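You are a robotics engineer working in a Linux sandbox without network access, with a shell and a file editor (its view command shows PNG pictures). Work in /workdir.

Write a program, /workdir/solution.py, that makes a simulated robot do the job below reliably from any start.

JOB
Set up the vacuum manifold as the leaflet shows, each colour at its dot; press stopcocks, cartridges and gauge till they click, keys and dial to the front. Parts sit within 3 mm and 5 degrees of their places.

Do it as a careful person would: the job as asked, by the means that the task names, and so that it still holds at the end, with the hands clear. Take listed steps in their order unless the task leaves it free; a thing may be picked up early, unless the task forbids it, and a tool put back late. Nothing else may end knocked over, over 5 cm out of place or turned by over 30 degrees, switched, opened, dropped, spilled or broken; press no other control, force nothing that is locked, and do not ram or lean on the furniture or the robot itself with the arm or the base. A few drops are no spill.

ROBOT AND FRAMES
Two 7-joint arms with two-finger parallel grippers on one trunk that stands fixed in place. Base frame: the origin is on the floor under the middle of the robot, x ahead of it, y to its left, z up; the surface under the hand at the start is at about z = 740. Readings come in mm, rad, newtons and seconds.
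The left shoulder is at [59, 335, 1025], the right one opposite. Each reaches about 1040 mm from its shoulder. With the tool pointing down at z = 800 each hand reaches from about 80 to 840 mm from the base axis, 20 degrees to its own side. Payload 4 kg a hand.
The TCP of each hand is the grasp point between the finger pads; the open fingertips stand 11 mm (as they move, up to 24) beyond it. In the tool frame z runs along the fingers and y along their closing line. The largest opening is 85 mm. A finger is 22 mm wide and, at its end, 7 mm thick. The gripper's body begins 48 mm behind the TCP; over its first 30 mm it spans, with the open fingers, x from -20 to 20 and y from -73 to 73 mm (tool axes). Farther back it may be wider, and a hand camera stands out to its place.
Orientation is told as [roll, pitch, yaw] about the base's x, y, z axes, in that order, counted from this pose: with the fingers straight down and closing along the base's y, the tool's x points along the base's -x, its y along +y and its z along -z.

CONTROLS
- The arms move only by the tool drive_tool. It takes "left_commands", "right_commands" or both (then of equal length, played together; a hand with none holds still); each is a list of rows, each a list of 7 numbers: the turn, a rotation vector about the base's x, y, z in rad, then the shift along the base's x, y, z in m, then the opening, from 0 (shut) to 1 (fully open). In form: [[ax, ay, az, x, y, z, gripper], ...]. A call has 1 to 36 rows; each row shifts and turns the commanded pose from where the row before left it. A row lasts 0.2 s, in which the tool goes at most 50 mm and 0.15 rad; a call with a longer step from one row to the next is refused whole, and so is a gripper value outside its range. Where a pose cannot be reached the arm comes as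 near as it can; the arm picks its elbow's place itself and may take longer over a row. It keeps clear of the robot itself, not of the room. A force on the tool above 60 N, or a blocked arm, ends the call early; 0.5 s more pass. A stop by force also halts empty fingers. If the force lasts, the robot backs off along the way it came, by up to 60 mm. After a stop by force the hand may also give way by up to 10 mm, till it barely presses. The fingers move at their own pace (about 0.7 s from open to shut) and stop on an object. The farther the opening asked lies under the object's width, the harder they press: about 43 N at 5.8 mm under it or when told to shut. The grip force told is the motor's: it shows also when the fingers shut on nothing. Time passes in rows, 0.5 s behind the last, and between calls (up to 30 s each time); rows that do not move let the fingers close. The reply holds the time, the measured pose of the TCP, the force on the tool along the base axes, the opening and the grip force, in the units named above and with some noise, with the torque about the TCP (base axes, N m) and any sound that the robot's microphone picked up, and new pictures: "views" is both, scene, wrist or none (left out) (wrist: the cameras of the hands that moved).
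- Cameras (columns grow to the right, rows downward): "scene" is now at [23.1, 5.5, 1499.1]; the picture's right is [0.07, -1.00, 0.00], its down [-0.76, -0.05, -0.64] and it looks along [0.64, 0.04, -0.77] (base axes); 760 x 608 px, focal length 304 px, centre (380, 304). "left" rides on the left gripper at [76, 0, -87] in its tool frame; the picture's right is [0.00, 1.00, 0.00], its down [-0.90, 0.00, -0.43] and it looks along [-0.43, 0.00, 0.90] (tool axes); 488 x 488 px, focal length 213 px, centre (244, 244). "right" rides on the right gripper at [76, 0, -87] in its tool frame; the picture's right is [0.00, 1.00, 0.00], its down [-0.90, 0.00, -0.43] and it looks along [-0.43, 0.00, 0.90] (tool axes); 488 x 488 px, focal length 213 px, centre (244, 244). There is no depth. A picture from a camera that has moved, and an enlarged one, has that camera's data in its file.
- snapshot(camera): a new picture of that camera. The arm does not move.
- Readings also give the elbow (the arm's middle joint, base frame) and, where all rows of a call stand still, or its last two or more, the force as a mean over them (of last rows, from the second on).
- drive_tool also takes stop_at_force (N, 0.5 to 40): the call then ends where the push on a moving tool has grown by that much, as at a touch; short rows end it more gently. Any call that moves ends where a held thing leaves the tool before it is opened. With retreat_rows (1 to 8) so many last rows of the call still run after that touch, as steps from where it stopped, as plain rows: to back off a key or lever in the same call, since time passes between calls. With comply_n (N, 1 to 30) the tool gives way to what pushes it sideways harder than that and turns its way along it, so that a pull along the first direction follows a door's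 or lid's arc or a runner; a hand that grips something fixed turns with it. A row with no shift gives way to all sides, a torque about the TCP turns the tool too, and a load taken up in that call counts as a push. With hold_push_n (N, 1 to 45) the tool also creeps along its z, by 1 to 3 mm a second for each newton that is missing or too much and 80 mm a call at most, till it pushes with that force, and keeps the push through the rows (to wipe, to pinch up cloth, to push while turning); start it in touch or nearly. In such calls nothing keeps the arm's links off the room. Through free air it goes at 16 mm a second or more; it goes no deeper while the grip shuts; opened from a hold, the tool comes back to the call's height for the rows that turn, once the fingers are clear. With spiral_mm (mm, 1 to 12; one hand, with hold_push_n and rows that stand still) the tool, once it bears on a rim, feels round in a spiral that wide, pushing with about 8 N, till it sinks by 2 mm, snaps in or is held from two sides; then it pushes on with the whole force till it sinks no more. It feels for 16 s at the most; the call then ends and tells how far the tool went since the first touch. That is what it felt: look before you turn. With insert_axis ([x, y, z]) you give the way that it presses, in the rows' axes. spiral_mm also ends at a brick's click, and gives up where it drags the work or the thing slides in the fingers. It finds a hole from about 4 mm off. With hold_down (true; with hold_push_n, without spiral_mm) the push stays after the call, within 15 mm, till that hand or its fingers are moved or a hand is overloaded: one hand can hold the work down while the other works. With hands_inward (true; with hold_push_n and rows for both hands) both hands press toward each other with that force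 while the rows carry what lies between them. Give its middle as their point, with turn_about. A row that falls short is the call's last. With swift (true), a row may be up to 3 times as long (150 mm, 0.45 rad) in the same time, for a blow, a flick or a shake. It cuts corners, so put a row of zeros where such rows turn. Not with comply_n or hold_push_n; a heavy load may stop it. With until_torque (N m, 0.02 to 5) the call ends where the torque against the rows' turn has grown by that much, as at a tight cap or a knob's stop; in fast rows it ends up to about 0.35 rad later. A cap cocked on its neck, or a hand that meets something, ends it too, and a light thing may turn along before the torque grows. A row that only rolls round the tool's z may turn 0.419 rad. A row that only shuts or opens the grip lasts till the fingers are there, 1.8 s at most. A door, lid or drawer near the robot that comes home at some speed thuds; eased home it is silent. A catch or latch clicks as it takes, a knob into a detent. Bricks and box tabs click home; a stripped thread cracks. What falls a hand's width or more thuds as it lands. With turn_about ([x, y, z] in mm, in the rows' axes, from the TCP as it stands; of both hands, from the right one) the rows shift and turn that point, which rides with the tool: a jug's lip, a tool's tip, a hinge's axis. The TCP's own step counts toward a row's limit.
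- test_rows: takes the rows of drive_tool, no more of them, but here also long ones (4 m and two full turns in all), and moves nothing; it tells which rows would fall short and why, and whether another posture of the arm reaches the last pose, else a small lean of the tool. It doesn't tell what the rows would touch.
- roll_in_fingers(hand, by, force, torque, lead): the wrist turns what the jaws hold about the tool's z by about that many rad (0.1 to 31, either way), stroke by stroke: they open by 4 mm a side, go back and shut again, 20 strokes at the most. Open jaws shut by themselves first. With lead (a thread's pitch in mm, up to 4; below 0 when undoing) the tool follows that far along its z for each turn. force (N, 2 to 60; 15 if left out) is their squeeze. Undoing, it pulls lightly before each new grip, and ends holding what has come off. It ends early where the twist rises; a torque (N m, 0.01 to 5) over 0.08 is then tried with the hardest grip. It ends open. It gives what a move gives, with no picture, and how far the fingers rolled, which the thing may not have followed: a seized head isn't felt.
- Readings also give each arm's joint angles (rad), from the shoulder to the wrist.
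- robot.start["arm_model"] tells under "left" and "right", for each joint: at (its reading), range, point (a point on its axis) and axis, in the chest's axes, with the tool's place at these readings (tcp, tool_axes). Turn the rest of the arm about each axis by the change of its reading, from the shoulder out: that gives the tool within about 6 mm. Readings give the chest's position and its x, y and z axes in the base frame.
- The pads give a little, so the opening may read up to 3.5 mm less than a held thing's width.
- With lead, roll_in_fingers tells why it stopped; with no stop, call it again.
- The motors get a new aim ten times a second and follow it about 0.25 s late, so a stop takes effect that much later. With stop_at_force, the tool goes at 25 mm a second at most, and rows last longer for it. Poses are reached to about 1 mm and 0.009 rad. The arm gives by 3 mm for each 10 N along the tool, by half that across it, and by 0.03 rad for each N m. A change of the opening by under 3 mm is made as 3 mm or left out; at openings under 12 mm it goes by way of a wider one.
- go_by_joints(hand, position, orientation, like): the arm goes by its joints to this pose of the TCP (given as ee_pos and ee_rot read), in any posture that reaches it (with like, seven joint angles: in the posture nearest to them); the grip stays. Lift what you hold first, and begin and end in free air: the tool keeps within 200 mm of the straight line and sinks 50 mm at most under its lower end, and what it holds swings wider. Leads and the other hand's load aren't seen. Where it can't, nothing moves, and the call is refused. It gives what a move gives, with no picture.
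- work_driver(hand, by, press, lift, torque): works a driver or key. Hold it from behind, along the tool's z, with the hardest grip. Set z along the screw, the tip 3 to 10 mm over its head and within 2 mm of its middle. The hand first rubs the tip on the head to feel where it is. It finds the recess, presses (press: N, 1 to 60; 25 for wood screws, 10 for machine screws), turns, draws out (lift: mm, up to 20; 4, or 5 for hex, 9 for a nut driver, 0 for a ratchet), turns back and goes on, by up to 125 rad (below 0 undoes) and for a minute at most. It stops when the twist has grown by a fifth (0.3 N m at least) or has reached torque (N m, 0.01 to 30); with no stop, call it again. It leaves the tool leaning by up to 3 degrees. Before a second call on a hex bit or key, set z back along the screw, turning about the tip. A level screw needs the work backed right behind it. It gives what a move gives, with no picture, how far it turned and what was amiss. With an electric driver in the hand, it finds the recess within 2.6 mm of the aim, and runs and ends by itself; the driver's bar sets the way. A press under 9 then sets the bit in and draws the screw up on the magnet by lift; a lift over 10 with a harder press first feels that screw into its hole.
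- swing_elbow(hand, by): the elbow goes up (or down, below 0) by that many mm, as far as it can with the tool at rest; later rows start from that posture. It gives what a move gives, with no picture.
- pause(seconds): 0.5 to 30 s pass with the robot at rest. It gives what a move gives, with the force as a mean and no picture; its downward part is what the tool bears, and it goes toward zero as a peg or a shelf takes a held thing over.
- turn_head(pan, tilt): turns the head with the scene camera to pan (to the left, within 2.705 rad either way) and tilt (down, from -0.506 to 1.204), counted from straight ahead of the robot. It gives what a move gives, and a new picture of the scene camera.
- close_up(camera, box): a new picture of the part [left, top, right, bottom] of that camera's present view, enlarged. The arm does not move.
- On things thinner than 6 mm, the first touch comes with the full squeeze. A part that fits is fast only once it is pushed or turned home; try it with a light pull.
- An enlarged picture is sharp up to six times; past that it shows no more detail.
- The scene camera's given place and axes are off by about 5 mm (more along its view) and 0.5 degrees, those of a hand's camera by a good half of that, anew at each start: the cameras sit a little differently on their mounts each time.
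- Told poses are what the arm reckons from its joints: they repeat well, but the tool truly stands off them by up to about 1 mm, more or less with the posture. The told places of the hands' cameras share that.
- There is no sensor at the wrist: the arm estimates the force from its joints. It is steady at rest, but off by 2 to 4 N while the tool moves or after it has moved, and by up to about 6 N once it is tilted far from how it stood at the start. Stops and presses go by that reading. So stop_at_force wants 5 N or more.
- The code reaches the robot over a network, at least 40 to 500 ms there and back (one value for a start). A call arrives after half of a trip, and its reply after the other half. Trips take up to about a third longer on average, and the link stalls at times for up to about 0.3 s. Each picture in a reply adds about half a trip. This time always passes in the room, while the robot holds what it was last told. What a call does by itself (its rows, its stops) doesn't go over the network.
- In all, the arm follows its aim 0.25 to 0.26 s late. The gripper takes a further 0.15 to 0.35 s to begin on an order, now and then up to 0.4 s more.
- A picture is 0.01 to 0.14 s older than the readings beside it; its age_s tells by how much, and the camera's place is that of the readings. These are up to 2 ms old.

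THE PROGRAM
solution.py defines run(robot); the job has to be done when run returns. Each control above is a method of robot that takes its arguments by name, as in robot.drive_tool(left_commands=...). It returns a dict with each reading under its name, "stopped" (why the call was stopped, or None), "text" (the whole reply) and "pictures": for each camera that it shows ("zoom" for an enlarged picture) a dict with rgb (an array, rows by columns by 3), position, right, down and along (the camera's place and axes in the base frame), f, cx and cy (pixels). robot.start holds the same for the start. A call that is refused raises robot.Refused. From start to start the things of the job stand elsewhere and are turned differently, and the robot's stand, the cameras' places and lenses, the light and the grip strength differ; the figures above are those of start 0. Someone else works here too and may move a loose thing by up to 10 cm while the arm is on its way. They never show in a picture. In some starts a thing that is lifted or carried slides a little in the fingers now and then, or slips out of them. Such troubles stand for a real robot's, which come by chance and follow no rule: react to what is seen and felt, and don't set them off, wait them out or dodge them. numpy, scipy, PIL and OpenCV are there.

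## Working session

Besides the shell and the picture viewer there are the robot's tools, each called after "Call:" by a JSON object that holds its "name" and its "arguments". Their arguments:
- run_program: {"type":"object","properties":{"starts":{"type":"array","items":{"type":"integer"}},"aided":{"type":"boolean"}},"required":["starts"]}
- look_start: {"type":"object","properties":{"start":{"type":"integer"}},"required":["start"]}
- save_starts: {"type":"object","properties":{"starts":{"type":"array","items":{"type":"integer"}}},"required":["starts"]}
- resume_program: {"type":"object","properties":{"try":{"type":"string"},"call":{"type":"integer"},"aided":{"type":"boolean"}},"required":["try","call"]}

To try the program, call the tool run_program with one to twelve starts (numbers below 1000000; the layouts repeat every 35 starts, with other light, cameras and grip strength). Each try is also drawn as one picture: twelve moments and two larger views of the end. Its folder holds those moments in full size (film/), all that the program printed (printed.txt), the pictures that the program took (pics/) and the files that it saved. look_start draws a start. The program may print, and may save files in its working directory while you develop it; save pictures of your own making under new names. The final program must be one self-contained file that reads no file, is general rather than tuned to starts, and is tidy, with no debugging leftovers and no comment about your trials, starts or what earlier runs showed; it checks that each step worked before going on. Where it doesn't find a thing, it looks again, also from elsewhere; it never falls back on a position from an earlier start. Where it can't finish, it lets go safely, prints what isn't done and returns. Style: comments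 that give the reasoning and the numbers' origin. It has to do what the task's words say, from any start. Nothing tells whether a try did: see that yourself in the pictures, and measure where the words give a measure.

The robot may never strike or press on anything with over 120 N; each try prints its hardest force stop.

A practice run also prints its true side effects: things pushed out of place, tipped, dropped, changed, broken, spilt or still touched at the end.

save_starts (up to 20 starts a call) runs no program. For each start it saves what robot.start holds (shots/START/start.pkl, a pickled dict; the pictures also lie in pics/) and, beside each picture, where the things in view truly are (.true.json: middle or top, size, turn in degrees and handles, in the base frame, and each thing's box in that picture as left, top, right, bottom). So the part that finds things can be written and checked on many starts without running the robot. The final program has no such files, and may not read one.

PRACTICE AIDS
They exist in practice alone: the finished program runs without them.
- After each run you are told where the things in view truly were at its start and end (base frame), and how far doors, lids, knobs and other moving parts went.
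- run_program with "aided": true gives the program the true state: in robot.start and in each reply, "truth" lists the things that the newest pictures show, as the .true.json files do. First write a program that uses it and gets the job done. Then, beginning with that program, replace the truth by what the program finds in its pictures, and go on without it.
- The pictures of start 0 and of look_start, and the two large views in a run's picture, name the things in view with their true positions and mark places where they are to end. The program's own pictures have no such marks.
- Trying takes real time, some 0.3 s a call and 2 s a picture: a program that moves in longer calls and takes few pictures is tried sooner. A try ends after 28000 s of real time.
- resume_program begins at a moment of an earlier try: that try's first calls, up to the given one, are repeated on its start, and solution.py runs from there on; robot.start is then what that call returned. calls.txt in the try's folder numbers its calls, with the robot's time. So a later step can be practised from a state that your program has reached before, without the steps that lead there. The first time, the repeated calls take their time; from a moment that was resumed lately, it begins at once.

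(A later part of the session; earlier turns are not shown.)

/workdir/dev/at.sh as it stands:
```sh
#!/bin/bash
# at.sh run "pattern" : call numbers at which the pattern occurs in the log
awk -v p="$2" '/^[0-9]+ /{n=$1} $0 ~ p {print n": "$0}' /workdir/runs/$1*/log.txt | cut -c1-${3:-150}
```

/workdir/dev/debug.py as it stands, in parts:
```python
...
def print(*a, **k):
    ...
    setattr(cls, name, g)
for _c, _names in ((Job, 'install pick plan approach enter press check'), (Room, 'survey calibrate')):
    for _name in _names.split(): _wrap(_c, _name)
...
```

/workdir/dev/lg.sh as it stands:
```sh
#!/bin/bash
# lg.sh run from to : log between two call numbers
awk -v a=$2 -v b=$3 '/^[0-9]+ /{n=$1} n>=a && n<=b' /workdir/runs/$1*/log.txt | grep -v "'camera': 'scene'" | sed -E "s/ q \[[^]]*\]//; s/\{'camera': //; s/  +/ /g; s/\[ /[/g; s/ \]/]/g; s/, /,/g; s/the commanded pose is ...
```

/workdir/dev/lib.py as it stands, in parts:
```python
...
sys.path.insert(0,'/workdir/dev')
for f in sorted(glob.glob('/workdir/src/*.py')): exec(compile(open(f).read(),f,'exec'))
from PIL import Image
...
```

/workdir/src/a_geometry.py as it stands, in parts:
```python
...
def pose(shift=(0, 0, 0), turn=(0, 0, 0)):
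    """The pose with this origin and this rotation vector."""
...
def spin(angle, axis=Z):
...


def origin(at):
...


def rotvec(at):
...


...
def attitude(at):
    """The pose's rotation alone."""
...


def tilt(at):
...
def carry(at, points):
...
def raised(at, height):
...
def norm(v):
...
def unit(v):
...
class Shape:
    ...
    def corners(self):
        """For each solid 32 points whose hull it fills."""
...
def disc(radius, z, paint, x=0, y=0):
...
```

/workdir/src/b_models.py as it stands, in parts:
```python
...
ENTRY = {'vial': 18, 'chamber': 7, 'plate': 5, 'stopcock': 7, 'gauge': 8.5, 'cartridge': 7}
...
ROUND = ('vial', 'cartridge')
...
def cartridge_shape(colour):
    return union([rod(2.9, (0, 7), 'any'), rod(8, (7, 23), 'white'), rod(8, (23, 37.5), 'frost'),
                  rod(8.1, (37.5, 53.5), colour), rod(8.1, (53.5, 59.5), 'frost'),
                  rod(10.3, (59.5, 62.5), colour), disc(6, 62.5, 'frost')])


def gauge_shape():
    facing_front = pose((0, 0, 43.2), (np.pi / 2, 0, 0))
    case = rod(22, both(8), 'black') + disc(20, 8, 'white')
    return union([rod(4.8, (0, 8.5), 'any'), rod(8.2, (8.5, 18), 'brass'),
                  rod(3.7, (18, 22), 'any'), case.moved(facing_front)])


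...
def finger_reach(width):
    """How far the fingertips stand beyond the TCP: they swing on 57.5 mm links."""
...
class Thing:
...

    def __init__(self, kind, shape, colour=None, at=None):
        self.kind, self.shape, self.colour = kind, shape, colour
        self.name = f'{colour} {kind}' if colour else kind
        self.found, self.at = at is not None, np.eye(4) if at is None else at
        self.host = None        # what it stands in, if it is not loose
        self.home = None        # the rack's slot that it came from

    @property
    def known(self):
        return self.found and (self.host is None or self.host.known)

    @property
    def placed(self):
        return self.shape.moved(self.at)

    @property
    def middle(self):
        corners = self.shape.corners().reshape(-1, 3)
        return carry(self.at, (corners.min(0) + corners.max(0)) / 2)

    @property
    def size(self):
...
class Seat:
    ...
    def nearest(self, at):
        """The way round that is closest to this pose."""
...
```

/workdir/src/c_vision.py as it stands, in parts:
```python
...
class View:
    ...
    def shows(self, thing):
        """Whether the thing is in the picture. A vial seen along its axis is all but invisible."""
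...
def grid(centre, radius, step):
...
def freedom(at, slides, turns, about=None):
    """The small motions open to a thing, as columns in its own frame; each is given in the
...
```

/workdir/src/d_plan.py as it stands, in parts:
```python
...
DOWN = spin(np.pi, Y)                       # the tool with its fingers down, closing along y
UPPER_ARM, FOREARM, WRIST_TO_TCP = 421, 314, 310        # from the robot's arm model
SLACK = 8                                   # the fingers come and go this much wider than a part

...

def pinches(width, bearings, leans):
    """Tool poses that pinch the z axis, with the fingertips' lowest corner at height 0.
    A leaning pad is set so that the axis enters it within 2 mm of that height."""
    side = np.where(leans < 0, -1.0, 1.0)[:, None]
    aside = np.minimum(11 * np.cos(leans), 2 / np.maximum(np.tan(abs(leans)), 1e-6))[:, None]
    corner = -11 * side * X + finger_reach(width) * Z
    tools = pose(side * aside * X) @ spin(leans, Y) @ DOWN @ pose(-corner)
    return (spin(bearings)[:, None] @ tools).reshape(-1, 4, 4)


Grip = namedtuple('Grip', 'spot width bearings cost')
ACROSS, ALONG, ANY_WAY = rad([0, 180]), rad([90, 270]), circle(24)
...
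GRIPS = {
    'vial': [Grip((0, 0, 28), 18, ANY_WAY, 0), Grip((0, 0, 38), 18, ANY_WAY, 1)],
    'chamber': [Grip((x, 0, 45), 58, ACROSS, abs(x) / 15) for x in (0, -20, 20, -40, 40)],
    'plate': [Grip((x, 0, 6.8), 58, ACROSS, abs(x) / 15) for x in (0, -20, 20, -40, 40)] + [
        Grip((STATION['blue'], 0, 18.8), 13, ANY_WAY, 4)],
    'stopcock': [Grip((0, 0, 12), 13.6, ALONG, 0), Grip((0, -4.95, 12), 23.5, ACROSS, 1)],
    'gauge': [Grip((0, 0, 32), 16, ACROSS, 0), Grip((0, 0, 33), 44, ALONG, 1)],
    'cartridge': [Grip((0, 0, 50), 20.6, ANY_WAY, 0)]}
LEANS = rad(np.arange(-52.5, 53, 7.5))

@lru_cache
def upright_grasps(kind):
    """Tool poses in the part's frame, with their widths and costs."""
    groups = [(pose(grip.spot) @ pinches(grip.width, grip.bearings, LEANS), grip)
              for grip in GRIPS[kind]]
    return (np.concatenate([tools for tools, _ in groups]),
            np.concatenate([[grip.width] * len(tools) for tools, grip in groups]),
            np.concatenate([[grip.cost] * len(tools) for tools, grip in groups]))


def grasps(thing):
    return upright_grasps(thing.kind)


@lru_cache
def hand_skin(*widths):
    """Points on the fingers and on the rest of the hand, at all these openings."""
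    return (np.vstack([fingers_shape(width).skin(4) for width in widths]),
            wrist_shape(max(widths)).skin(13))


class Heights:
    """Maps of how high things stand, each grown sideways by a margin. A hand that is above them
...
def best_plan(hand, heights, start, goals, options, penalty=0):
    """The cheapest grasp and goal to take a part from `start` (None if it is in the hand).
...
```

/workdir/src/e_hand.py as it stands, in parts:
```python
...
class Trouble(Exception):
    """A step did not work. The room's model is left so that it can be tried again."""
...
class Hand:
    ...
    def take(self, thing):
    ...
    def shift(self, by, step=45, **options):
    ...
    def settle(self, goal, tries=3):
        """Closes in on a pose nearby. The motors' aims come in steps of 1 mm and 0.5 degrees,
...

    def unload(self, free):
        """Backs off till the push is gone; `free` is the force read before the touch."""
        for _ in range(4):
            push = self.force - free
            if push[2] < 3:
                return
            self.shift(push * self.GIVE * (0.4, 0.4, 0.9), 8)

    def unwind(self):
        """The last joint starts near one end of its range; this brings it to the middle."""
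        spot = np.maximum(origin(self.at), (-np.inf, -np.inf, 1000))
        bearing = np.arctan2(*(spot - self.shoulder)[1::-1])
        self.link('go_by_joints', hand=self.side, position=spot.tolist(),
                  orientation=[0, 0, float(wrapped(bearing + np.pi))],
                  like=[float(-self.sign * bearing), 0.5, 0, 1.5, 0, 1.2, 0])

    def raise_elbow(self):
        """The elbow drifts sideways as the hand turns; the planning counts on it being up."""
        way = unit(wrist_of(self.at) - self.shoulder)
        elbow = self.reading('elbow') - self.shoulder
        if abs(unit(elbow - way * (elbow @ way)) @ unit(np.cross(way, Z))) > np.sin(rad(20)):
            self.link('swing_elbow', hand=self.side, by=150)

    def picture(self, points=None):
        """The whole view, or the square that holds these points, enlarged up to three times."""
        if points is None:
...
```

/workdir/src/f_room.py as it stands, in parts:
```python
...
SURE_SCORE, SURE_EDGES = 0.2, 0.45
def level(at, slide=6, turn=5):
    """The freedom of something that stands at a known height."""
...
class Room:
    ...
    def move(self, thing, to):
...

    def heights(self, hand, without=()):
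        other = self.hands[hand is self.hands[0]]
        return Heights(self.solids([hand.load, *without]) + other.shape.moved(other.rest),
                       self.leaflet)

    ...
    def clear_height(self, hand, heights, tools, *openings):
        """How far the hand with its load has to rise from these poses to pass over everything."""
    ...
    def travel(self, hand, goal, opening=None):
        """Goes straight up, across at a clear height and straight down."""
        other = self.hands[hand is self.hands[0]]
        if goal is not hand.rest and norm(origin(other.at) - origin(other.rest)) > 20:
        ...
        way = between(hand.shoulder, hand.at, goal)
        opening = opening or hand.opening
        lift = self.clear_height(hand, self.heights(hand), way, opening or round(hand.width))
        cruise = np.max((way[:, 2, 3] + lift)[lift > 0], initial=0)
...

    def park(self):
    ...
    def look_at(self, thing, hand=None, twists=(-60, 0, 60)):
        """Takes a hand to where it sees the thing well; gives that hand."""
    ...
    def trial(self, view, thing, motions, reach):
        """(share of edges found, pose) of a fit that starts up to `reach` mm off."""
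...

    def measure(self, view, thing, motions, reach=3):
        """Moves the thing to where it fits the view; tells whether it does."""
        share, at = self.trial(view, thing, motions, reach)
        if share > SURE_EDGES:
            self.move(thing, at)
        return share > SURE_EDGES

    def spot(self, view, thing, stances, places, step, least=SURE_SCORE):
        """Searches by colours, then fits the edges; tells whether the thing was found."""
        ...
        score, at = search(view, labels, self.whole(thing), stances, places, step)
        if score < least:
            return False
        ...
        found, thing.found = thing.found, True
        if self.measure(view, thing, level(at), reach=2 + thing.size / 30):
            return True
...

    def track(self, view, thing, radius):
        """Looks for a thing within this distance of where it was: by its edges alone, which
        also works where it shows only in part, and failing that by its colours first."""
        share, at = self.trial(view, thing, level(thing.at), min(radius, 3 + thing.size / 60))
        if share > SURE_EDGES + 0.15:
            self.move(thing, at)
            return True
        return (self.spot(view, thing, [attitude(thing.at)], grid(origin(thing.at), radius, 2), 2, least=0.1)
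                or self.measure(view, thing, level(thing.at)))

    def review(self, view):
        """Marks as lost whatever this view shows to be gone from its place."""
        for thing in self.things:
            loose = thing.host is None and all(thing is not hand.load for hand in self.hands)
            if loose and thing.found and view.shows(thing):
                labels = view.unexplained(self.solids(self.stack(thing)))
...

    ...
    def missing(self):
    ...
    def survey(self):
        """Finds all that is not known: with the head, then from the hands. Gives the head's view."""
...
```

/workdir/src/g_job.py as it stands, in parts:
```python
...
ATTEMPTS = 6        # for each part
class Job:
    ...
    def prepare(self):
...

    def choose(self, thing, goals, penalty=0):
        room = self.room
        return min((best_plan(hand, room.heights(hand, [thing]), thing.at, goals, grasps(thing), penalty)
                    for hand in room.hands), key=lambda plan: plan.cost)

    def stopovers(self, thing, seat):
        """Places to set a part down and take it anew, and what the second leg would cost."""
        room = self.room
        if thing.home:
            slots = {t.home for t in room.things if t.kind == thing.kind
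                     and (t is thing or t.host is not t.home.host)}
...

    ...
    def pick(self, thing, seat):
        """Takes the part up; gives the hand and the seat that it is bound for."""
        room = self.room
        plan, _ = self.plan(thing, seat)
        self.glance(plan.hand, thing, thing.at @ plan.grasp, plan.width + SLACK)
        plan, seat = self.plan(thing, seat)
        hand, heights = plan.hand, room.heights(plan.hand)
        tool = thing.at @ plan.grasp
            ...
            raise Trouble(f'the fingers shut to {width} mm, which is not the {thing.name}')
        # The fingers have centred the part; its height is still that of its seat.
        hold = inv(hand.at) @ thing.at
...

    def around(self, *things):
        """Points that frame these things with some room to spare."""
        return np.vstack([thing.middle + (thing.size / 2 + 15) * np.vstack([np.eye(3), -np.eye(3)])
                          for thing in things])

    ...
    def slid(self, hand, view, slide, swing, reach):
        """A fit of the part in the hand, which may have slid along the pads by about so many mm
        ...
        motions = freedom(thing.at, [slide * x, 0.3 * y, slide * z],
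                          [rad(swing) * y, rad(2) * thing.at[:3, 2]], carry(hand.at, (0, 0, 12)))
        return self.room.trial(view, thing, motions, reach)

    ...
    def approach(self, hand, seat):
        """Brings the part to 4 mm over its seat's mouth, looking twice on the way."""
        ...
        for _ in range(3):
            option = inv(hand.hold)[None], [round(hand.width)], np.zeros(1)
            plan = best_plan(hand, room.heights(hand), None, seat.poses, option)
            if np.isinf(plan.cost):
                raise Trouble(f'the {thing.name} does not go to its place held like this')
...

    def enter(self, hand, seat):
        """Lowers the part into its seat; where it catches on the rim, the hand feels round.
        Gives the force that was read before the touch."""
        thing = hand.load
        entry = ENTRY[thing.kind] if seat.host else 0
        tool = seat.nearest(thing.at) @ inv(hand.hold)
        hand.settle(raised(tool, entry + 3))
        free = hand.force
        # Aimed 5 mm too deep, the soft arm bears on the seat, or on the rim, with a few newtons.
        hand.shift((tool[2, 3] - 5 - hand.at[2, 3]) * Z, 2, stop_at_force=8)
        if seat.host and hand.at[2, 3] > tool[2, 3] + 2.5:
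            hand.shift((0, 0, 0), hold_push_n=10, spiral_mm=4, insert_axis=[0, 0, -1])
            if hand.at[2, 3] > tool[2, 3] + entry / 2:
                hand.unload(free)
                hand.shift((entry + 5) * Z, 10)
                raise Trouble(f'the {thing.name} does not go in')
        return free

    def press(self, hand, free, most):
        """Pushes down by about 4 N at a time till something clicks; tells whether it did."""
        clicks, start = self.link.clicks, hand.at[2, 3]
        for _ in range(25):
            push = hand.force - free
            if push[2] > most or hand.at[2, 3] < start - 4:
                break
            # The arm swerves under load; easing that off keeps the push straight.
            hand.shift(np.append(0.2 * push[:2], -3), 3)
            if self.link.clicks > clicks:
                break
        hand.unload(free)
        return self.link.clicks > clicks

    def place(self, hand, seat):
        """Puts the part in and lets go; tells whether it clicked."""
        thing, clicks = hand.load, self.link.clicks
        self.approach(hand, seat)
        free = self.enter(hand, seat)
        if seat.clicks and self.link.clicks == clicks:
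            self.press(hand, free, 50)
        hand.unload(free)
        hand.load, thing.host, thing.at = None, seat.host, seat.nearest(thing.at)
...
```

```bash
cd /workdir && python3 - <<'E'
def sub(p,*pairs):
    p='/workdir/src/'+p; s=open(p).read()
    for a,b in zip(pairs[::2],pairs[1::2]):
        assert s.count(a)==1,(p,a,s.count(a)); s=s.replace(a,b)
    open(p,'w').write(s)
open('/workdir/dev/sub.py','w').write('''def sub(p,*pairs):
    p='/workdir/'+(p if '/' in p else 'src/'+p); s=open(p).read()
    for a,b in zip(pairs[::2],pairs[1::2]):
        assert s.count(a)==1,(p,a,s.count(a)); s=s.replace(a,b)
    open(p,'w').write(s)
def between(p,a,b,new):
    "replace from the start of a up to the start of b"
    p='/workdir/'+(p if '/' in p else 'src/'+p); s=open(p).read()
    assert s.count(a)==1,(p,a,s.count(a)); i=s.index(a); j=s.index(b,i+1) if b else len(s)
    open(p,'w').write(s[:i]+new+s[j:])
''')
exec(open('/workdir/dev/sub.py').read())
sub('b_models.py','''rod(8, (7, 23), 'white'), rod(8, (23, 37.5), 'frost'),
                  rod(8.1, (37.5, 53.5), colour), rod(8.1, (53.5, 59.5), 'frost'),
                  rod(10.3, (59.5, 62.5), colour), disc(6, 62.5, 'frost')])''','''rod(7.5, (7, 22), 'white'), rod(7.5, (22, 36), 'frost'),
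                  rod(7.8, (36, 52), colour), rod(7.5, (52, 59), 'frost'),
                  rod(10.5, (59, 62), colour), disc(6, 62, 'frost')])''',
'(0, 0, 43.2)','(0, 0, 43.6)',"rod(8.2, (8.5, 18), 'brass')","rod(8.2, (8.5, 16.5), 'brass')","rod(3.7, (18, 22), 'any')","rod(3.7, (16.5, 22), 'any')",
'''    @property
    def root(self):''','''    @property
    def height(self):
        return self.shape.corners()[..., 2].max()

    @property
    def root(self):''')
between('d_plan.py','def pinches(','Grip = namedtuple','''def pinches(width, bearings, leans, depth=2):
    """Tool poses that pinch the z axis, with the fingertips' lowest corner at height 0.
    A leaning pad is set so that the axis enters it within `depth` of that height."""
    side = np.where(leans < 0, -1.0, 1.0)[:, None]
    aside = np.minimum(11 * np.cos(leans), depth / np.maximum(np.tan(abs(leans)), 1e-6))[:, None]
    corner = -11 * side * X + finger_reach(width) * Z
    tools = pose(side * aside * X) @ spin(leans, Y) @ DOWN @ pose(-corner)
    return (spin(bearings)[:, None] @ tools).reshape(-1, 4, 4)


''')
between('d_plan.py','@lru_cache\ndef upright_grasps','def grasps(','''@lru_cache
def upright_grasps(kind):
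    """Tool poses in the part's frame, with their widths and costs."""
    groups = [(pose(grip.spot) @ pinches(grip.width, grip.bearings, LEANS), grip)
              for grip in GRIPS[kind]]
    tools = np.concatenate([tools for tools, _ in groups])
    widths, costs = np.concatenate([[(grip.width, grip.cost)] * len(tools) for tools, grip in groups]).T
    # The camera should see the part's foot, which the gauge's case hides up to 35 degrees.
    slant = np.arccos(unit(carry(tools, [LENS])[:, 0])[:, 2])
    need = {'gauge': 38, 'plate': 0, 'chamber': 0}.get(kind, 25)
    return tools, widths, costs + np.clip((rad(need) - slant) / rad(12), 0, 1.5)


def pokes(thing):
    """Tool poses that press on a part's top: flat with shut fingers, or else with the edge of
    the fingertips, held 6 mm apart so that they bear on the rim and not in the bore."""
    flat, edge = pinches(0, ANY_WAY, np.zeros(1)), pinches(6, ANY_WAY, rad([-30, -15, 15, 30]), 0)
    leaning = np.repeat((0, 1), (len(flat), len(edge)))
    return raised(np.concatenate([flat, edge]), thing.height), 6 * leaning, 2.0 * leaning


''')
sub('d_plan.py',"SLACK = 8 ","LENS = (76, 0, -87)                         # the hand's camera in the tool's frame\nSLACK = 8 ", "Grip((0, 0, 50), 20.6,","Grip((0, 0, 50), 20.8,")
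between('e_hand.py','    def unload(','    def unwind(','''    def unload(self, free):
        """Backs off till the push is gone; `free` is the force read before the touch."""
        for _ in range(4):
            push = (self.force - free)[2]
            if push < 3:
                return
            self.shift(0.9 * self.GIVE * push * Z, 8)

    def press(self, free, most, lowest):
        """Pushes down by about 4 N at a time till something clicks, the push is at its most,
        or the hand is under the height `lowest`; then backs off. Tells whether it clicked."""
        clicks, start, aim = self.link.clicks, origin(self.at), origin(self.at)
        for _ in range(25):
            push, at = self.force - free, origin(self.at)
            if self.link.clicks > clicks or push[2] > most or at[2] < lowest:
                break
            # The arm swerves under load, which shows as a side force or as a drift; both are
            # steered against, to keep the push straight.
            step = np.append((0.15 * push + 0.6 * (start - at))[:2], -3)
            aim = origin(self.at) if self.shift(step, 3) else aim + step
        self.shift(origin(self.at) - aim, 8)
        self.unload(free)
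        return self.link.clicks > clicks

''')
sub('f_room.py','''    def measure(self, view, thing, motions, reach=3):''','''    def measure(self, view, thing, motions, reach=3, least=SURE_EDGES):''',
'''        if share > SURE_EDGES:
            self.move(thing, at)
        return share > SURE_EDGES
''','''        if share > least:
            self.move(thing, at)
        return share > least
''','''step, least=SURE_SCORE):''','''step, least=(SURE_SCORE, SURE_EDGES)):''','if score < least:','if score < least[0]:',
'level(at), reach=2 + thing.size / 30):','level(at), 2 + thing.size / 30, least[1]):')
between('f_room.py','    def track(','    def review(','''    def track(self, view, thing, radius):
        """Looks for a thing within this distance of where it was: by its edges alone, which
        also works where it shows only in part, and unless that fits well, by its colours too."""
        share, at = self.trial(view, thing, level(thing.at), min(radius, 3 + thing.size / 60))
        if share < 0.8 and self.spot(view, thing, [attitude(thing.at)], grid(origin(thing.at), radius, 2),
                                     2, least=(0.1, max(share, SURE_EDGES))):
            return True
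        if share > SURE_EDGES:
            self.move(thing, at)
        return share > SURE_EDGES

''')
between('g_job.py','    def choose(','    def stopovers(','''    def choose(self, thing, goals, penalty=0):
        """The best plan to take a part to one of these poses, from where it is or as it is held."""
        room = self.room
        if hand := room.holder(thing):
            held = inv(hand.hold)[None], [round(hand.width)], np.zeros(1)
            return best_plan(hand, room.heights(hand), None, goals, held, penalty)
        return min((best_plan(hand, room.heights(hand, [thing]), thing.at, goals, grasps(thing), penalty)
                    for hand in room.hands), key=lambda plan: plan.cost)

''')
sub('f_room.py','''    def heights(self, hand, without=()):''','''    def holder(self, thing):
        return next((hand for hand in self.hands if hand.load is thing), None)

    def heights(self, hand, without=()):''',
'''            loose = thing.host is None and all(thing is not hand.load for hand in self.hands)
            if loose and thing.found and view.shows(thing):''','''            if thing.found and not thing.host and not self.holder(thing) and view.shows(thing):''')
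sub('g_job.py','''        """Takes the part up; gives the hand and the seat that it is bound for."""''','''        """Takes the part up, in a way that suits this seat."""''',
'''        plan, seat = self.plan(thing, seat)
        hand, heights''','''        plan, _ = self.plan(thing, seat)
        hand, heights''')
between('g_job.py','        # The fingers have centred the part','    def around(','''        # The fingers have centred the part and squared it; its height is still that of its seat.
        hold = inv(hand.at) @ thing.at
        squared = spin(rotvec(hand.at @ inv(thing.at @ plan.grasp))[2] * (not hand.rolls))
        thing.at = hand.at @ pose(-origin(hold @ plan.grasp)[1] * Y) @ hold @ squared
        view = room.view(hand, self.around(thing))
        room.measure(view, thing, level(thing.at, 1, 4 if hand.rolls else 0.1))
        hand.take(thing)
        hand.seeming = inv(thing.at) @ self.slid(hand, view, 4, 5, reach=2)[1]
        hand.shift((ENTRY[thing.kind] + 5) * Z, 6)

''')
sub('e_hand.py','''    @property
    def shape(self):''','''    @property
    def rolls(self):
        """Whether the fingers hold a stopcock's or port's round stem, which they don't square."""
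        return self.width < 14.5

    @property
    def shape(self):''')
sub('g_job.py','''                          [rad(swing) * y, rad(2) * thing.at[:3, 2]], carry(hand.at, (0, 0, 12)))''',
'''                          [rad(swing) * y, rad(2 * hand.rolls) * thing.at[:3, 2]],
                          carry(hand.at, (0, 0, 12)))''',
'''            option = inv(hand.hold)[None], [round(hand.width)], np.zeros(1)
            plan = best_plan(hand, room.heights(hand), None, seat.poses, option)
''','''            plan = self.choose(thing, seat.poses)
''')
between('g_job.py','    def enter(',None,'''    def enter(self, hand, seat):
        """Lowers the part into its seat; where it catches on the rim, the hand feels round.
        A push fit is then pressed as hard as the grip allows."""
        thing, clicks = hand.load, self.link.clicks
        entry = ENTRY[thing.kind] if seat.host else 0
        tool = seat.nearest(thing.at) @ inv(hand.hold)
        seated = tool[2, 3]
        hand.settle(raised(tool, entry + 3))
        free = hand.force
        # Aimed 5 mm too deep, the soft arm bears on the seat, or on the rim, with a few newtons.
        hand.shift((seated - 5 - hand.at[2, 3]) * Z, 2, stop_at_force=8)
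        if seat.clicks and self.link.clicks == clicks:
            hand.press(free, 13, seated - 3)        # what the sockets' tapered mouths take
        if seat.host and self.link.clicks == clicks and hand.at[2, 3] > seated + 3:
            hand.shift((0, 0, 0), hold_push_n=10, spiral_mm=4, insert_axis=[0, 0, -1])
            hand.unload(free)
            if hand.at[2, 3] > seated + max(3, entry / 2):
                hand.shift((entry + 5) * Z, 10)
                raise Trouble(f'the {thing.name} does not go in')
            if thing.kind == 'cartridge':       # it swings on its flange, so it now leans
                hand.shift((origin(tool) - origin(hand.at)) * (1, 1, 0), 2)
        if seat.clicks and self.link.clicks == clicks:
            # The pads slip at about 30 N, and the cartridge's narrow flange tips before that.
            hand.press(free, 18 if thing.kind == 'cartridge' else 26, seated - 3)
        hand.unload(free)

    def place(self, hand, seat):
        """Puts the part in and lets go."""
        thing = hand.load
        self.approach(hand, seat)
        self.enter(hand, seat)
        hand.load, thing.host, thing.at = None, seat.host, seat.nearest(thing.at)
        if thing.kind == 'chamber' and seat.host:
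            thing.at = seat.at      # it is the same both ways round; the plate's seat is not
        hand.grip(hand.width + SLACK)
        hand.shift(max(self.room.clear_height(hand, self.room.heights(hand), hand.at), 10) * Z, 12)

    def push_home(self, thing, seat):
        """Presses on the part's top with the fingertips; tells whether it clicked."""
        room = self.room
        plan = min((best_plan(hand, room.heights(hand, [thing]), None, seat.at[None], pokes(thing))
                    for hand in room.hands), key=lambda plan: plan.cost)
        if np.isinf(plan.cost):
            raise Trouble(f'there is no way to press on the {thing.name}')
        hand = plan.hand
        room.travel(hand, raised(seat.at @ plan.grasp, 20), plan.width)
        room.track(room.view(hand, self.around(thing, margin=40)), seat.frame, 5)
        tool = seat.at @ plan.grasp
        hand.settle(raised(tool, 10))
        free, clicks = hand.force, self.link.clicks
        hand.shift(-15 * Z, 2, stop_at_force=8)
        if self.link.clicks == clicks:
            hand.press(free, 50, tool[2, 3] - 4)    # push fits take 45 N at the most
        hand.shift(20 * Z, 10)
        return self.link.clicks > clicks

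    def check(self, hand, thing, seat):
        """Measures how the part sits; the job allows 3 mm and 5 degrees."""
        room = self.room
        view = room.view(room.look_at(thing, hand), self.around(thing))
        room.track(view, seat.frame, 5)
        loose = freedom(thing.at, [0.5 * X, 0.5 * Y, 3 * Z], rad([2 * X, 2 * Y, 5 * Z]))
        if not room.measure(view, thing, loose, reach=4):
            print(f'the {thing.name} does not show in its place')
        error = inv(seat.nearest(thing.at)) @ thing.at
        turn = tilt(error) if thing.kind in ROUND else norm(rotvec(error))
        print(thing.name, origin(error).round(1), np.degrees(rotvec(error)).round(1), np.degrees(turn).round(1))
        thing.at = seat.nearest(thing.at)

    def install(self, thing, seat):
        room = self.room
        for _ in range(ATTEMPTS):
            try:
                if room.missing():
                    room.survey()
                if not room.holder(thing):
                    self.pick(thing, seat)
                (_, hand, *_), bound = self.plan(thing, seat)
                clicks = self.link.clicks
                self.place(hand, bound)
                if bound is seat:
                    if seat.clicks and self.link.clicks == clicks:
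                        print(thing.name, 'pushed', self.push_home(thing, seat))
                    self.check(hand, thing, seat)
                    return
            except Trouble as trouble:
                print(trouble)
        raise Trouble(f'gave up on the {thing.name}')

    def work(self):
        self.prepare()
        for step in self.steps:
            # Within a step the order is free: the easiest part first makes room for the others.
            while todo := [thing for thing in step if thing not in self.done]:
                thing = min(todo, key=lambda t: self.choose(t, step[t].poses).cost)
                self.install(thing, step[thing])
                self.done.append(thing)


def run(robot):
    job = Job(robot)
    try:
        job.work()
    except Trouble as trouble:
        print(trouble)
    job.room.park()
''')
sub('g_job.py','def around(self, *things):','def around(self, *things, margin=15):','(thing.size / 2 + 15)','(thing.size / 2 + margin)')
sub('f_room.py','''        opening = opening or hand.opening
        lift = self.clear_height(hand, self.heights(hand), way, opening or round(hand.width))''','''        opening = hand.opening if opening is None else opening
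        lift = self.clear_height(hand, self.heights(hand), way, opening or round(hand.width))''')
sub('dev/debug.py',"'install pick plan approach enter press check'), (Room","'install pick plan approach enter push_home check'), (Hand, 'press'), (Room")
E
dev/build.sh dev/debug.py
```

```text
1708 solution.py
```

Call:
{"name": "run_program", "arguments": {"starts": [0,1,2,3], "aided": true}}

```text
start 0: the program ran to its end; ended at 752 s after 405 calls; force stops 0; side effects: none; picture: runs/022_start0/film.png
truly, at the start (base frame, mm): manifold base middle [551.0, 89.0, 759.0], turned -172.0 degrees; red catch vial middle [768.0, -178.0, 766.0], turned -8.0 degrees; yellow catch vial middle [843.0, 216.0, 766.0], turned -2.0 degrees; green catch vial middle [815.0, -82.0, 766.0], turned -72.0 degrees; blue catch vial middle [746.0, 172.0, 766.0], turned -84.0 degrees; black catch vial middle [768.0, 107.0, 766.0], turned 121.0 degrees; glass chamber middle [534.0, 310.0, 775.0], turned -118.0 degrees; manifold top plate middle [776.0, 379.0, 754.0], turned 77.0 degrees; red luer stopcock middle [602.0, -95.0, 765.0], turned -95.0 degrees; red silica cartridge middle [697.0, -345.0, 780.0], turned -94.0 degrees; yellow luer stopcock middle [595.0, -179.0, 765.0], turned -95.0 degrees; yellow silica cartridge middle [702.0, -261.0, 780.0], turned -94.0 degrees; green luer stopcock middle [606.0, -54.0, 765.0], turned -95.0 degrees; green silica cartridge middle [705.0, -219.0, 780.0], turned -94.0 degrees; blue luer stopcock middle [592.0, -221.0, 765.0], turned -95.0 degrees; blue silica cartridge middle [707.0, -177.0, 780.0], turned -94.0 degrees
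truly, at the end (base frame, mm): manifold base middle [551.0, 89.0, 759.0], turned -172.0 degrees; glass chamber middle [561.0, 90.0, 789.0], turned -172.0 degrees; manifold top plate middle [561.0, 89.0, 833.0], turned -172.0 degrees; red luer stopcock middle [647.0, 107.0, 854.0], turned -171.0 degrees; red silica cartridge middle [697.0, -345.0, 780.0], turned -94.0 degrees; yellow luer stopcock middle [586.0, -142.0, 761.0], turned -44.0 degrees; yellow silica cartridge middle [702.0, -261.0, 780.0], turned -94.0 degrees; green luer stopcock middle [580.0, 97.0, 854.0], turned -171.0 degrees; green silica cartridge middle [705.0, -219.0, 780.0], turned -94.0 degrees; blue luer stopcock middle [593.0, -221.0, 765.0], turned -95.0 degrees; blue silica cartridge middle [707.0, -177.0, 780.0], turned -94.0 degrees; black luer stopcock middle [513.0, 87.0, 854.0], turned -173.0 degrees; black silica cartridge middle [700.0, -303.0, 780.0], turned -94.0 degrees; vacuum gauge middle [594.0, -265.0, 780.0], turned -95.0 degrees; stopcock block middle [603.0, -154.0, 748.0], turned -95.0 degrees; cartridge block middle [702.0, -261.0, 748.0], turned -94.0 degrees
blue vial [-0.4  0.2  0.2] [-0.2  0.2 -0. ] 0.3
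red vial [ 0.3 -0.4  0.6] [ 0.1 -0.2  0. ] 0.2
black vial [-0.2  0.   0.2] [-0.1 -0.4  0. ] 0.4
yellow vial [ 0.3 -0.5  0.2] [ 0.4 -0.1  0. ] 0.4
green vial [-0.5  0.2  1.3] [ 0.2 -0.2 -0. ] 0.3
chamber [ 0.1 -0.2 -0.2] [ 0.3 -0.5  0.2] 0.6
plate [ 0.1 -0.5 -1.1] [-0.3 -0.2  0.3] 0.5
green stopcock pushed True
green stopcock [ 0.2 -0.2  0.1] [-0.4  0.2  2. ] 2.1
red stopcock [-0.1 -0.3 -0.1] [-1.   0.2  2.4] 2.6
black stopcock [-0.7 -0.4 -0.6] [-1.5 -0.2 -1.2] 1.9
the yellow stopcock slipped out of the fingers
not found: yellow stopcock
not found: yellow stopcock
not found: yellow stopcock
not found: yellow stopcock
not found: yellow stopcock
gave up on the yellow stopcock

start 1: the program ran to its end; ended at 1131 s after 587 calls; force stops 0; side effects: none; picture: runs/022_start1/film.png
truly, at the start (base frame, mm): manifold base middle [438.0, 102.0, 759.0], turned 2.0 degrees; red catch vial middle [709.0, 159.0, 766.0], turned -130.0 degrees; yellow catch vial middle [755.0, 98.0, 766.0], turned -12.0 degrees; green catch vial middle [580.0, 246.0, 766.0], turned -110.0 degrees; blue catch vial middle [562.0, -40.0, 766.0], turned 173.0 degrees; black catch vial middle [624.0, 112.0, 766.0], turned 109.0 degrees; glass chamber middle [529.0, 348.0, 775.0], turned -170.0 degrees; manifold top plate middle [528.0, 532.0, 754.0], turned -159.0 degrees; red luer stopcock middle [458.0, -134.0, 765.0], turned -112.0 degrees; red silica cartridge middle [649.0, -266.0, 780.0], turned -92.0 degrees; yellow luer stopcock middle [427.0, -212.0, 765.0], turned -112.0 degrees; yellow silica cartridge middle [653.0, -182.0, 780.0], turned -92.0 degrees; green luer stopcock middle [474.0, -95.0, 765.0], turned -112.0 degrees; green silica cartridge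 middle [655.0, -140.0, 780.0], turned -92.0 degrees; blue luer stopcock middle [411.0, -251.0, 765.0], turned -112.0 degrees; blue silica cartridge middle [656.0, -98.0, 780.0], turned -92.0 degrees
truly, at the end (base frame, mm): manifold base middle [438.0, 102.0, 759.0], turned 2.0 degrees; red catch vial middle [341.0, 99.0, 787.0], turned 68.0 degrees; yellow catch vial middle [374.0, 101.0, 787.0], turned 144.0 degrees; green catch vial middle [409.0, 101.0, 787.0], turned 164.0 degrees; blue catch vial middle [442.0, 103.0, 787.0], turned 101.0 degrees; black catch vial middle [476.0, 104.0, 787.0], turned 36.0 degrees; glass chamber middle [428.0, 102.0, 789.0], turned -178.0 degrees; manifold top plate middle [427.0, 101.0, 833.0], turned 2.0 degrees; red luer stopcock middle [340.0, 93.0, 854.0], turned 3.0 degrees; red silica cartridge middle [340.0, 99.0, 894.0], turned -170.0 degrees; yellow luer stopcock middle [374.0, 94.0, 854.0], turned 4.0 degrees; yellow silica cartridge middle [373.0, 99.0, 894.0], turned -178.0 degrees; green luer stopcock middle [407.0, 95.0, 854.0], turned 3.0 degrees; green silica cartridge middle [407.0, 100.0, 894.0], turned -178.0 degrees; blue luer stopcock middle [441.0, 96.0, 854.0], turned 3.0 degrees; blue silica cartridge middle [443.0, 102.0, 894.0], turned -122.0 degrees
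blue vial [-0.6  0.2  0.2] [-0.1  0.4 -0.1] 0.4
black vial [-0.2  0.9  1.1] [-0.2  0.4 -0.2] 0.4
green vial [-0.   1.   0.6] [-0.   0.2 -0.2] 0.2
red vial [-0.3  0.7  1. ] [-0.2  0.   0.2] 0.2
yellow vial [-0.5 -0.2  1.3] [-0.2 -0.3  0. ] 0.3
chamber [ 0.3 -0.1  0.9] [ 0.3 -0.  -0. ] 0.3
plate [ 0.1 -0.4  1.1] [-0.5 -0.3 -0.3] 0.7
green stopcock [-0.  -0.2  0.2] [ 0.6  0.1 -0.4] 0.8
red stopcock [-0.1 -0.1  0.2] [ 0.8  0.1 -0.1] 0.8
black stopcock [ 0.2  0.3 -0.8] [-0.9 -0.2 -0.3] 0.9
yellow stopcock [-0.2 -0.2  0.1] [0.9 0.2 1.1] 1.4
blue stopcock [ 0.  -0.3 -0. ] [0.6 0.1 1.3] 1.4
gauge [ 0.1 -0.1 -0.7] [-0.1 -0.5  0.3] 0.6
the yellow cartridge does not go in
yellow cartridge pushed True
yellow cartridge [ 0.  -0.5  0.2] [ 1.2  0.6 -0.1] 1.3
black cartridge [-0.3 -0.4  0.5] [ 0.8 -0.1  0.1] 0.8
green cartridge [ 0.1 -0.2  1. ] [ 1.8 -0.1  0.1] 1.8
red cartridge pushed True
red cartridge [-0.3 -0.4  0.5] [-0.2  2.8 -0.1] 2.8
blue cartridge pushed True
blue cartridge [ 0.3 -0.3  0. ] [0.8 2.6 0.1] 2.7

start 2: the program ran to its end; ended at 615 s after 332 calls; force stops 0; side effects: none; picture: runs/022_start2/film.png
truly, at the start (base frame, mm): manifold base middle [505.0, 147.0, 759.0], turned 170.0 degrees; red catch vial middle [826.0, -83.0, 766.0], turned 5.0 degrees; yellow catch vial middle [688.0, 62.0, 766.0], turned -55.0 degrees; green catch vial middle [729.0, 72.0, 766.0], turned -12.0 degrees; blue catch vial middle [767.0, 120.0, 766.0], turned -83.0 degrees; black catch vial middle [815.0, 35.0, 766.0], turned 51.0 degrees; glass chamber middle [450.0, 312.0, 775.0], turned 175.0 degrees; manifold top plate middle [743.0, 364.0, 754.0], turned -72.0 degrees; red luer stopcock middle [633.0, -97.0, 765.0], turned -83.0 degrees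; red silica cartridge middle [768.0, -294.0, 780.0], turned -82.0 degrees; yellow luer stopcock middle [644.0, -181.0, 765.0], turned -83.0 degrees; yellow silica cartridge middle [756.0, -211.0, 780.0], turned -82.0 degrees; green luer stopcock middle [628.0, -56.0, 765.0], turned -83.0 degrees; green silica cartridge middle [750.0, -170.0, 780.0], turned -82.0 degrees; blue luer stopcock middle [649.0, -222.0, 765.0], turned -83.0 degrees; blue silica cartridge middle [744.0, -128.0, 780.0], turned -82.0 degrees
truly, at the end (base frame, mm): manifold base middle [505.0, 147.0, 759.0], turned 170.0 degrees; glass chamber middle [515.0, 146.0, 789.0], turned 170.0 degrees; manifold top plate middle [514.0, 146.0, 833.0], turned 170.0 degrees; red luer stopcock middle [602.0, 136.0, 854.0], turned 170.0 degrees; red silica cartridge middle [768.0, -294.0, 780.0], turned -82.0 degrees; yellow luer stopcock middle [613.0, -195.0, 750.0], turned -31.0 degrees; yellow silica cartridge middle [756.0, -211.0, 780.0], turned -82.0 degrees; green luer stopcock middle [535.0, 148.0, 854.0], turned 170.0 degrees; green silica cartridge middle [750.0, -170.0, 780.0], turned -82.0 degrees; blue luer stopcock middle [649.0, -222.0, 765.0], turned -83.0 degrees; blue silica cartridge middle [744.0, -128.0, 780.0], turned -82.0 degrees; black luer stopcock middle [468.0, 159.0, 854.0], turned 170.0 degrees; black silica cartridge middle [762.0, -253.0, 780.0], turned -82.0 degrees; vacuum gauge middle [659.0, -265.0, 780.0], turned -83.0 degrees; stopcock block middle [645.0, -154.0, 748.0], turned -83.0 degrees; cartridge block middle [756.0, -211.0, 748.0], turned -82.0 degrees
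yellow vial [ 0.2 -0.7  0.2] [ 0.5  0.5 -0.1] 0.7
blue vial [-0.   0.3  0.6] [-0.  -0.5 -0. ] 0.5
green vial [-0.6 -0.2  0.5] [ 0.2 -0.5  0. ] 0.6
red vial [-0.1  0.1  0.1] [ 0.3 -0.2  0. ] 0.3
black vial [-0.2  0.1  0.1] [ 0.1 -0.5 -0. ] 0.5
chamber [-1.   0.1  1.1] [ 0.  -0.6 -0.1] 0.6
plate [-0.  -0.2  0. ] [ 1.3 -0.3 -0.4] 1.4
green stopcock [ 0.1 -0.3  0.1] [-0.2 -0.1  1.9] 1.9
black stopcock [ 0.  -0.7 -0.9] [ 0.4  0.3 -0.8] 1.0
red stopcock [ 0.   0.2 -0.4] [-0.4 -0.1  1.6] 1.6
the yellow stopcock slipped out of the fingers
there is no way to take the yellow stopcock
there is no way to take the yellow stopcock
there is no way to take the yellow stopcock
there is no way to take the yellow stopcock
there is no way to take the yellow stopcock
gave up on the yellow stopcock

start 3: the program ran to its end; ended at 144 s after 53 calls; force stops 0; side effects: none; picture: runs/022_start3/film.png
truly, at the start (base frame, mm): manifold base middle [662.0, 209.0, 759.0], turned -94.0 degrees; red catch vial middle [782.0, 310.0, 766.0], turned 153.0 degrees; yellow catch vial middle [792.0, -15.0, 766.0], turned 132.0 degrees; green catch vial middle [691.0, -290.0, 766.0], turned 162.0 degrees; blue catch vial middle [800.0, 367.0, 766.0], turned 141.0 degrees; black catch vial middle [557.0, 299.0, 766.0], turned -99.0 degrees; glass chamber middle [471.0, 540.0, 775.0], turned -123.0 degrees; manifold top plate middle [628.0, 524.0, 754.0], turned -84.0 degrees; red luer stopcock middle [540.0, 11.0, 765.0], turned -88.0 degrees; red silica cartridge middle [678.0, -219.0, 780.0], turned -82.0 degrees; yellow luer stopcock middle [543.0, -73.0, 765.0], turned -88.0 degrees; yellow silica cartridge middle [667.0, -136.0, 780.0], turned -82.0 degrees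; green luer stopcock middle [538.0, 53.0, 765.0], turned -88.0 degrees; green silica cartridge middle [661.0, -94.0, 780.0], turned -82.0 degrees; blue luer stopcock middle [544.0, -115.0, 765.0], turned -88.0 degrees; blue silica cartridge middle [655.0, -52.0, 780.0], turned -82.0 degrees
truly, at the end (base frame, mm): manifold base middle [662.0, 209.0, 759.0], turned -94.0 degrees; red catch vial middle [782.0, 310.0, 766.0], turned 153.0 degrees; yellow catch vial middle [792.0, -15.0, 766.0], turned 132.0 degrees; green catch vial middle [691.0, -290.0, 766.0], turned 162.0 degrees; blue catch vial middle [800.0, 367.0, 766.0], turned 141.0 degrees; black catch vial middle [557.0, 299.0, 766.0], turned -99.0 degrees; glass chamber middle [471.0, 540.0, 775.0], turned -123.0 degrees; manifold top plate middle [628.0, 524.0, 754.0], turned -84.0 degrees; red luer stopcock middle [540.0, 11.0, 765.0], turned -88.0 degrees; red silica cartridge middle [678.0, -219.0, 780.0], turned -82.0 degrees; yellow luer stopcock middle [543.0, -73.0, 765.0], turned -88.0 degrees; yellow silica cartridge middle [667.0, -136.0, 780.0], turned -82.0 degrees; green luer stopcock middle [538.0, 53.0, 765.0], turned -88.0 degrees; green silica cartridge middle [661.0, -94.0, 780.0], turned -82.0 degrees; blue luer stopcock middle [544.0, -115.0, 765.0], turned -88.0 degrees; blue silica cartridge middle [655.0, -52.0, 780.0], turned -82.0 degrees
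the cameras do not agree on where the base is
```

```bash
cd /workdir; for s in 0 2; do dev/at.sh 022_start$s "install yellow stop|slipped"; done; n=$(dev/at.sh 022_start0 "install yellow stop" | cut -d: -f1); dev/lg.sh 022_start0 $n $((n+14)); echo; n=$(dev/at.sh 022_start2 "install yellow stop" | cut -d: -f1); dev/lg.sh 022_start2 $n $((n+14))
```

```text
289: == install yellow stopcock cpu42
304: >>> the yellow stopcock slipped out of the fingers
298: == install yellow stopcock cpu44
310: >>> the yellow stopcock slipped out of the fingers
289 close_up 'right','box': [216,123,378,285]}
 fit plate q0.79 d [-0.5 -1.9 0.] [0. 0. -0.2] at [562.3 88.2 819.] -171.9 | err [1.3 -0.8 0.] yaw 0 tilt 0/0
 search plate 21 0.39 [562.7 88.1 819.]
 fit plate q0.79 d [-0.4 0.1 0.] [0. 0. -0.2] at [562.3 88.2 819.] -171.9 | err [1.3 -0.8 0.] yaw 0 tilt 0/0
 fit black stopcock q0.84 d [0.6 0.5 -0.6] [1.5 0.4 -1.2] at [515.6 82. 837.4] -173.1 
>>> black stopcock [-0.7 -0.4 -0.6] [-1.5 -0.2 -1.2] 1.9
== install yellow stopcock cpu42
== pick yellow stopcock cpu42
== plan yellow stopcock cpu42
 plan right cost 2.2 width 23.5 lean 15 direct
290 t506 r drive 13 [30.3 -269.6 -89.] at [494.9,-231.0,824.2] F [-1.4,0.6,1.3] w 31.4 0.1
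291 snapshot 'right'}
 fit yellow stopcock q0.89 d [2.1 0.6 0.] [0. 0. 3.1] at [602.3 -180.8 748.5] -92.0 | err [2.3 -1.7 -0.5] yaw 3 tilt 0/0
== plan yellow stopcock cpu42
 plan right cost 2.2 width 23.5 lean 15 direct
292 t508 r drive 8 [102.4 47.2 -5.6] at [597.6,-183.9,818.7] F [-0.2,-0.4,2.2] w 31.4 0.1
293 t510 r swing 1 [0 0 0] at [597.3,-183.9,819.0] F [-0.3,0.5,2.5] w 31.4 0.0
294 close_up 'right','box': [161,183,323,345]}
 fit yellow stopcock q0.79 d [-0.4 0.1 0.] [0. 0. -2.5] at [602. -180.7 748.5] -94.5 | err [2. -1.3 -0.5] yaw 0 tilt 0/0
 search yellow stopcock 29 0.49 [602.3 -179.8 748.5]
 fit yellow stopcock q0.78 d [-0.4 -0.9 0.] [0. 0. -2.5] at [602. -180.7 748.5] -94.5 | err [2. -1.3 -0.5] yaw 0 tilt 0/0
295 t511 r drive 1 [-0.5 0.5 -0.4] at [596.8,-184.0,818.2] F [-0.6,-0.7,1.8] w 31.4 0.1
296 t512 r drive 1 [-0. 0.6 0.4] at [596.5,-182.8,819.4] F [0.4,0.0,1.7] w 31.4 0.0
297 t513 r drive 1 [0.3 -0.6 -0.8] at [596.5,-183.9,818.0] F [-0.6,0.4,1.1] w 31.4 0.0
298 t515 r drive 7 [0. 0. -31.3] at [596.9,-184.4,786.2] F [-1.6,0.2,2.3] w 31.4 0.1
299 t516 r drive 1 [-0.1 1. 0.5] at [596.9,-182.5,787.1] F [-0.6,-0.1,1.4] w 31.4 0.1
300 t516 r drive 1 [-0.1 -0.9 -0.4] at [597.1,-183.7,787.0] F [-1.0,-0.4,1.6] w 31.4 0.0
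301 t518 r drive 1 [0. 0. 0.] at [596.8,-183.6,786.9] F [-1.3,0.0,2.6] w 23.7 42.9
302 close_up 'right','box': [161,197,323,359]}
 fit yellow stopcock q0.70 d [1.7 0.2 0.] [-0. -0. 0.] at [603.7 -180.5 748.5] -94.6 | err [1.7 -1.1 -0.5] yaw 0 tilt 0/0
 fit yellow stopcock q0.70 d [-0. -0.1 -0.6] [0.3 -0. 0.] at [603.6 -180.6 747.9] -94.6 | err [1.6 -1.3 -1.2] yaw 0 tilt 0/0
303 t519 r drive 3 [0. 0. 12.] at [597.0,-183.4,799.2] F [-1.3,0.3,0.0] w 23.7 43.0
== plan yellow stopcock cpu43
 plan right cost 0.6 width 24 lean 15 direct
== approach right cpu43

298 close_up 'left','box': [233,126,395,288]}
 fit plate q0.77 d [-1. -0.3 0.] [0. 0. 1.] at [515.2 146.1 819.] 170.7 | err [1.2 0.1 0.] yaw 1 tilt 0/0
 search plate 21 0.30 [515.3 144.3 819.]
 fit plate q0.75 d [-0. 1.7 0.] [0. 0. -0.6] at [515.2 146.1 819.] 170.7 | err [1.2 0.1 0.] yaw 1 tilt 0/0
 fit red stopcock q0.90 d [-0.1 -0.2 -0.4] [0.4 0. 1.6] at [602.2 131.6 837.6] 172.3 | err [0.9 0.5 -0.4] yaw 2 tilt 0/0
>>> red stopcock [0. 0.2 -0.4] [-0.4 -0.1 1.6] 1.6
== install yellow stopcock cpu44
== pick yellow stopcock cpu44
== plan yellow stopcock cpu44
 plan right cost 2.2 width 23.5 lean 23 direct
299 t541 l drive 17 [-224.5 374.7 87.2] at [380.1,560.5,1000.8] F [2.5,0.5,0.8] w 22.3 0.0
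300 t546 r drive 20 [223.2 148. -175.8] at [642.6,-182.2,824.3] F [-2.2,-1.0,0.2] w 31.6 0.0
301 t547 r swing 1 [0 0 0] at [642.8,-182.3,824.8] F [-2.1,-0.8,0.1] w 31.6 0.1
302 snapshot 'right'}
 fit yellow stopcock q0.87 d [0.4 2.7 0.] [0. 0. 1.2] at [648.5 -179.2 748.5] -82.3 | err [-0.5 1.2 -0.5] yaw 1 tilt 0/0
== plan yellow stopcock cpu44
 plan right cost 2.4 width 23.5 lean 15 direct
303 t549 r drive 6 [1.2 -0.6 -6.2] at [644.2,-182.8,817.6] F [-0.5,0.1,-0.1] w 31.6 0.0
304 close_up 'right','box': [161,159,323,321]}
 fit yellow stopcock q0.86 d [0.1 -0.1 0.] [0. 0. -3.2] at [648.6 -179.2 748.5] -85.5 | err [-0.4 1.4 -0.5] yaw -2 tilt 0/0
305 t550 r drive 1 [-0.3 0.1 1.] at [644.4,-182.9,819.6] F [-0.1,0.9,-0.8] w 31.6 0.0
306 t552 r drive 7 [0. 0. -32.9] at [643.8,-183.2,785.9] F [0.2,0.7,0.6] w 31.6 0.0
307 t553 r drive 1 [0. 0. 0.] at [643.9,-183.1,786.4] F [0.0,0.8,0.8] w 23.6 46.6
308 close_up 'right','box': [161,200,323,362]}
 fit yellow stopcock q0.79 d [-0.1 -0.2 0.] [-0. 0. 0.] at [648.4 -179.4 748.5] -85.6 | err [0.4 1.2 -0.5] yaw -3 tilt 0/0
 fit yellow stopcock q0.81 d [0. -0.7 0.6] [-0. -0. 0.] at [648.5 -180.1 749.1] -85.6 | err [0.5 0.5 0.1] yaw -3 tilt 0/0
309 t555 r drive 3 [0. 0. 12.] at [644.1,-183.3,798.8] F [0.6,1.0,-0.6] w 23.6 46.6
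== plan yellow stopcock cpu44
 plan right cost 1.3 width 24 lean 15 direct
== approach right cpu44
310 t557 r drive 36 [-48.9 262.6 117.2] at [642.4,-138.1,915.3] F [0.0,0.9,-1.3] w 0.0 38.5 heard: thud stopped in row 11 (right hand): the held thing left the tool; 
>>> the yellow stopcock slipped out of the fingers
== survey cpu44
311 t561 r drive 15 [-222.4 -191.9 84.7] at [420.0,-329.8,999.6] F [0.5,0.5,2.1] w 0.0 37.8
```

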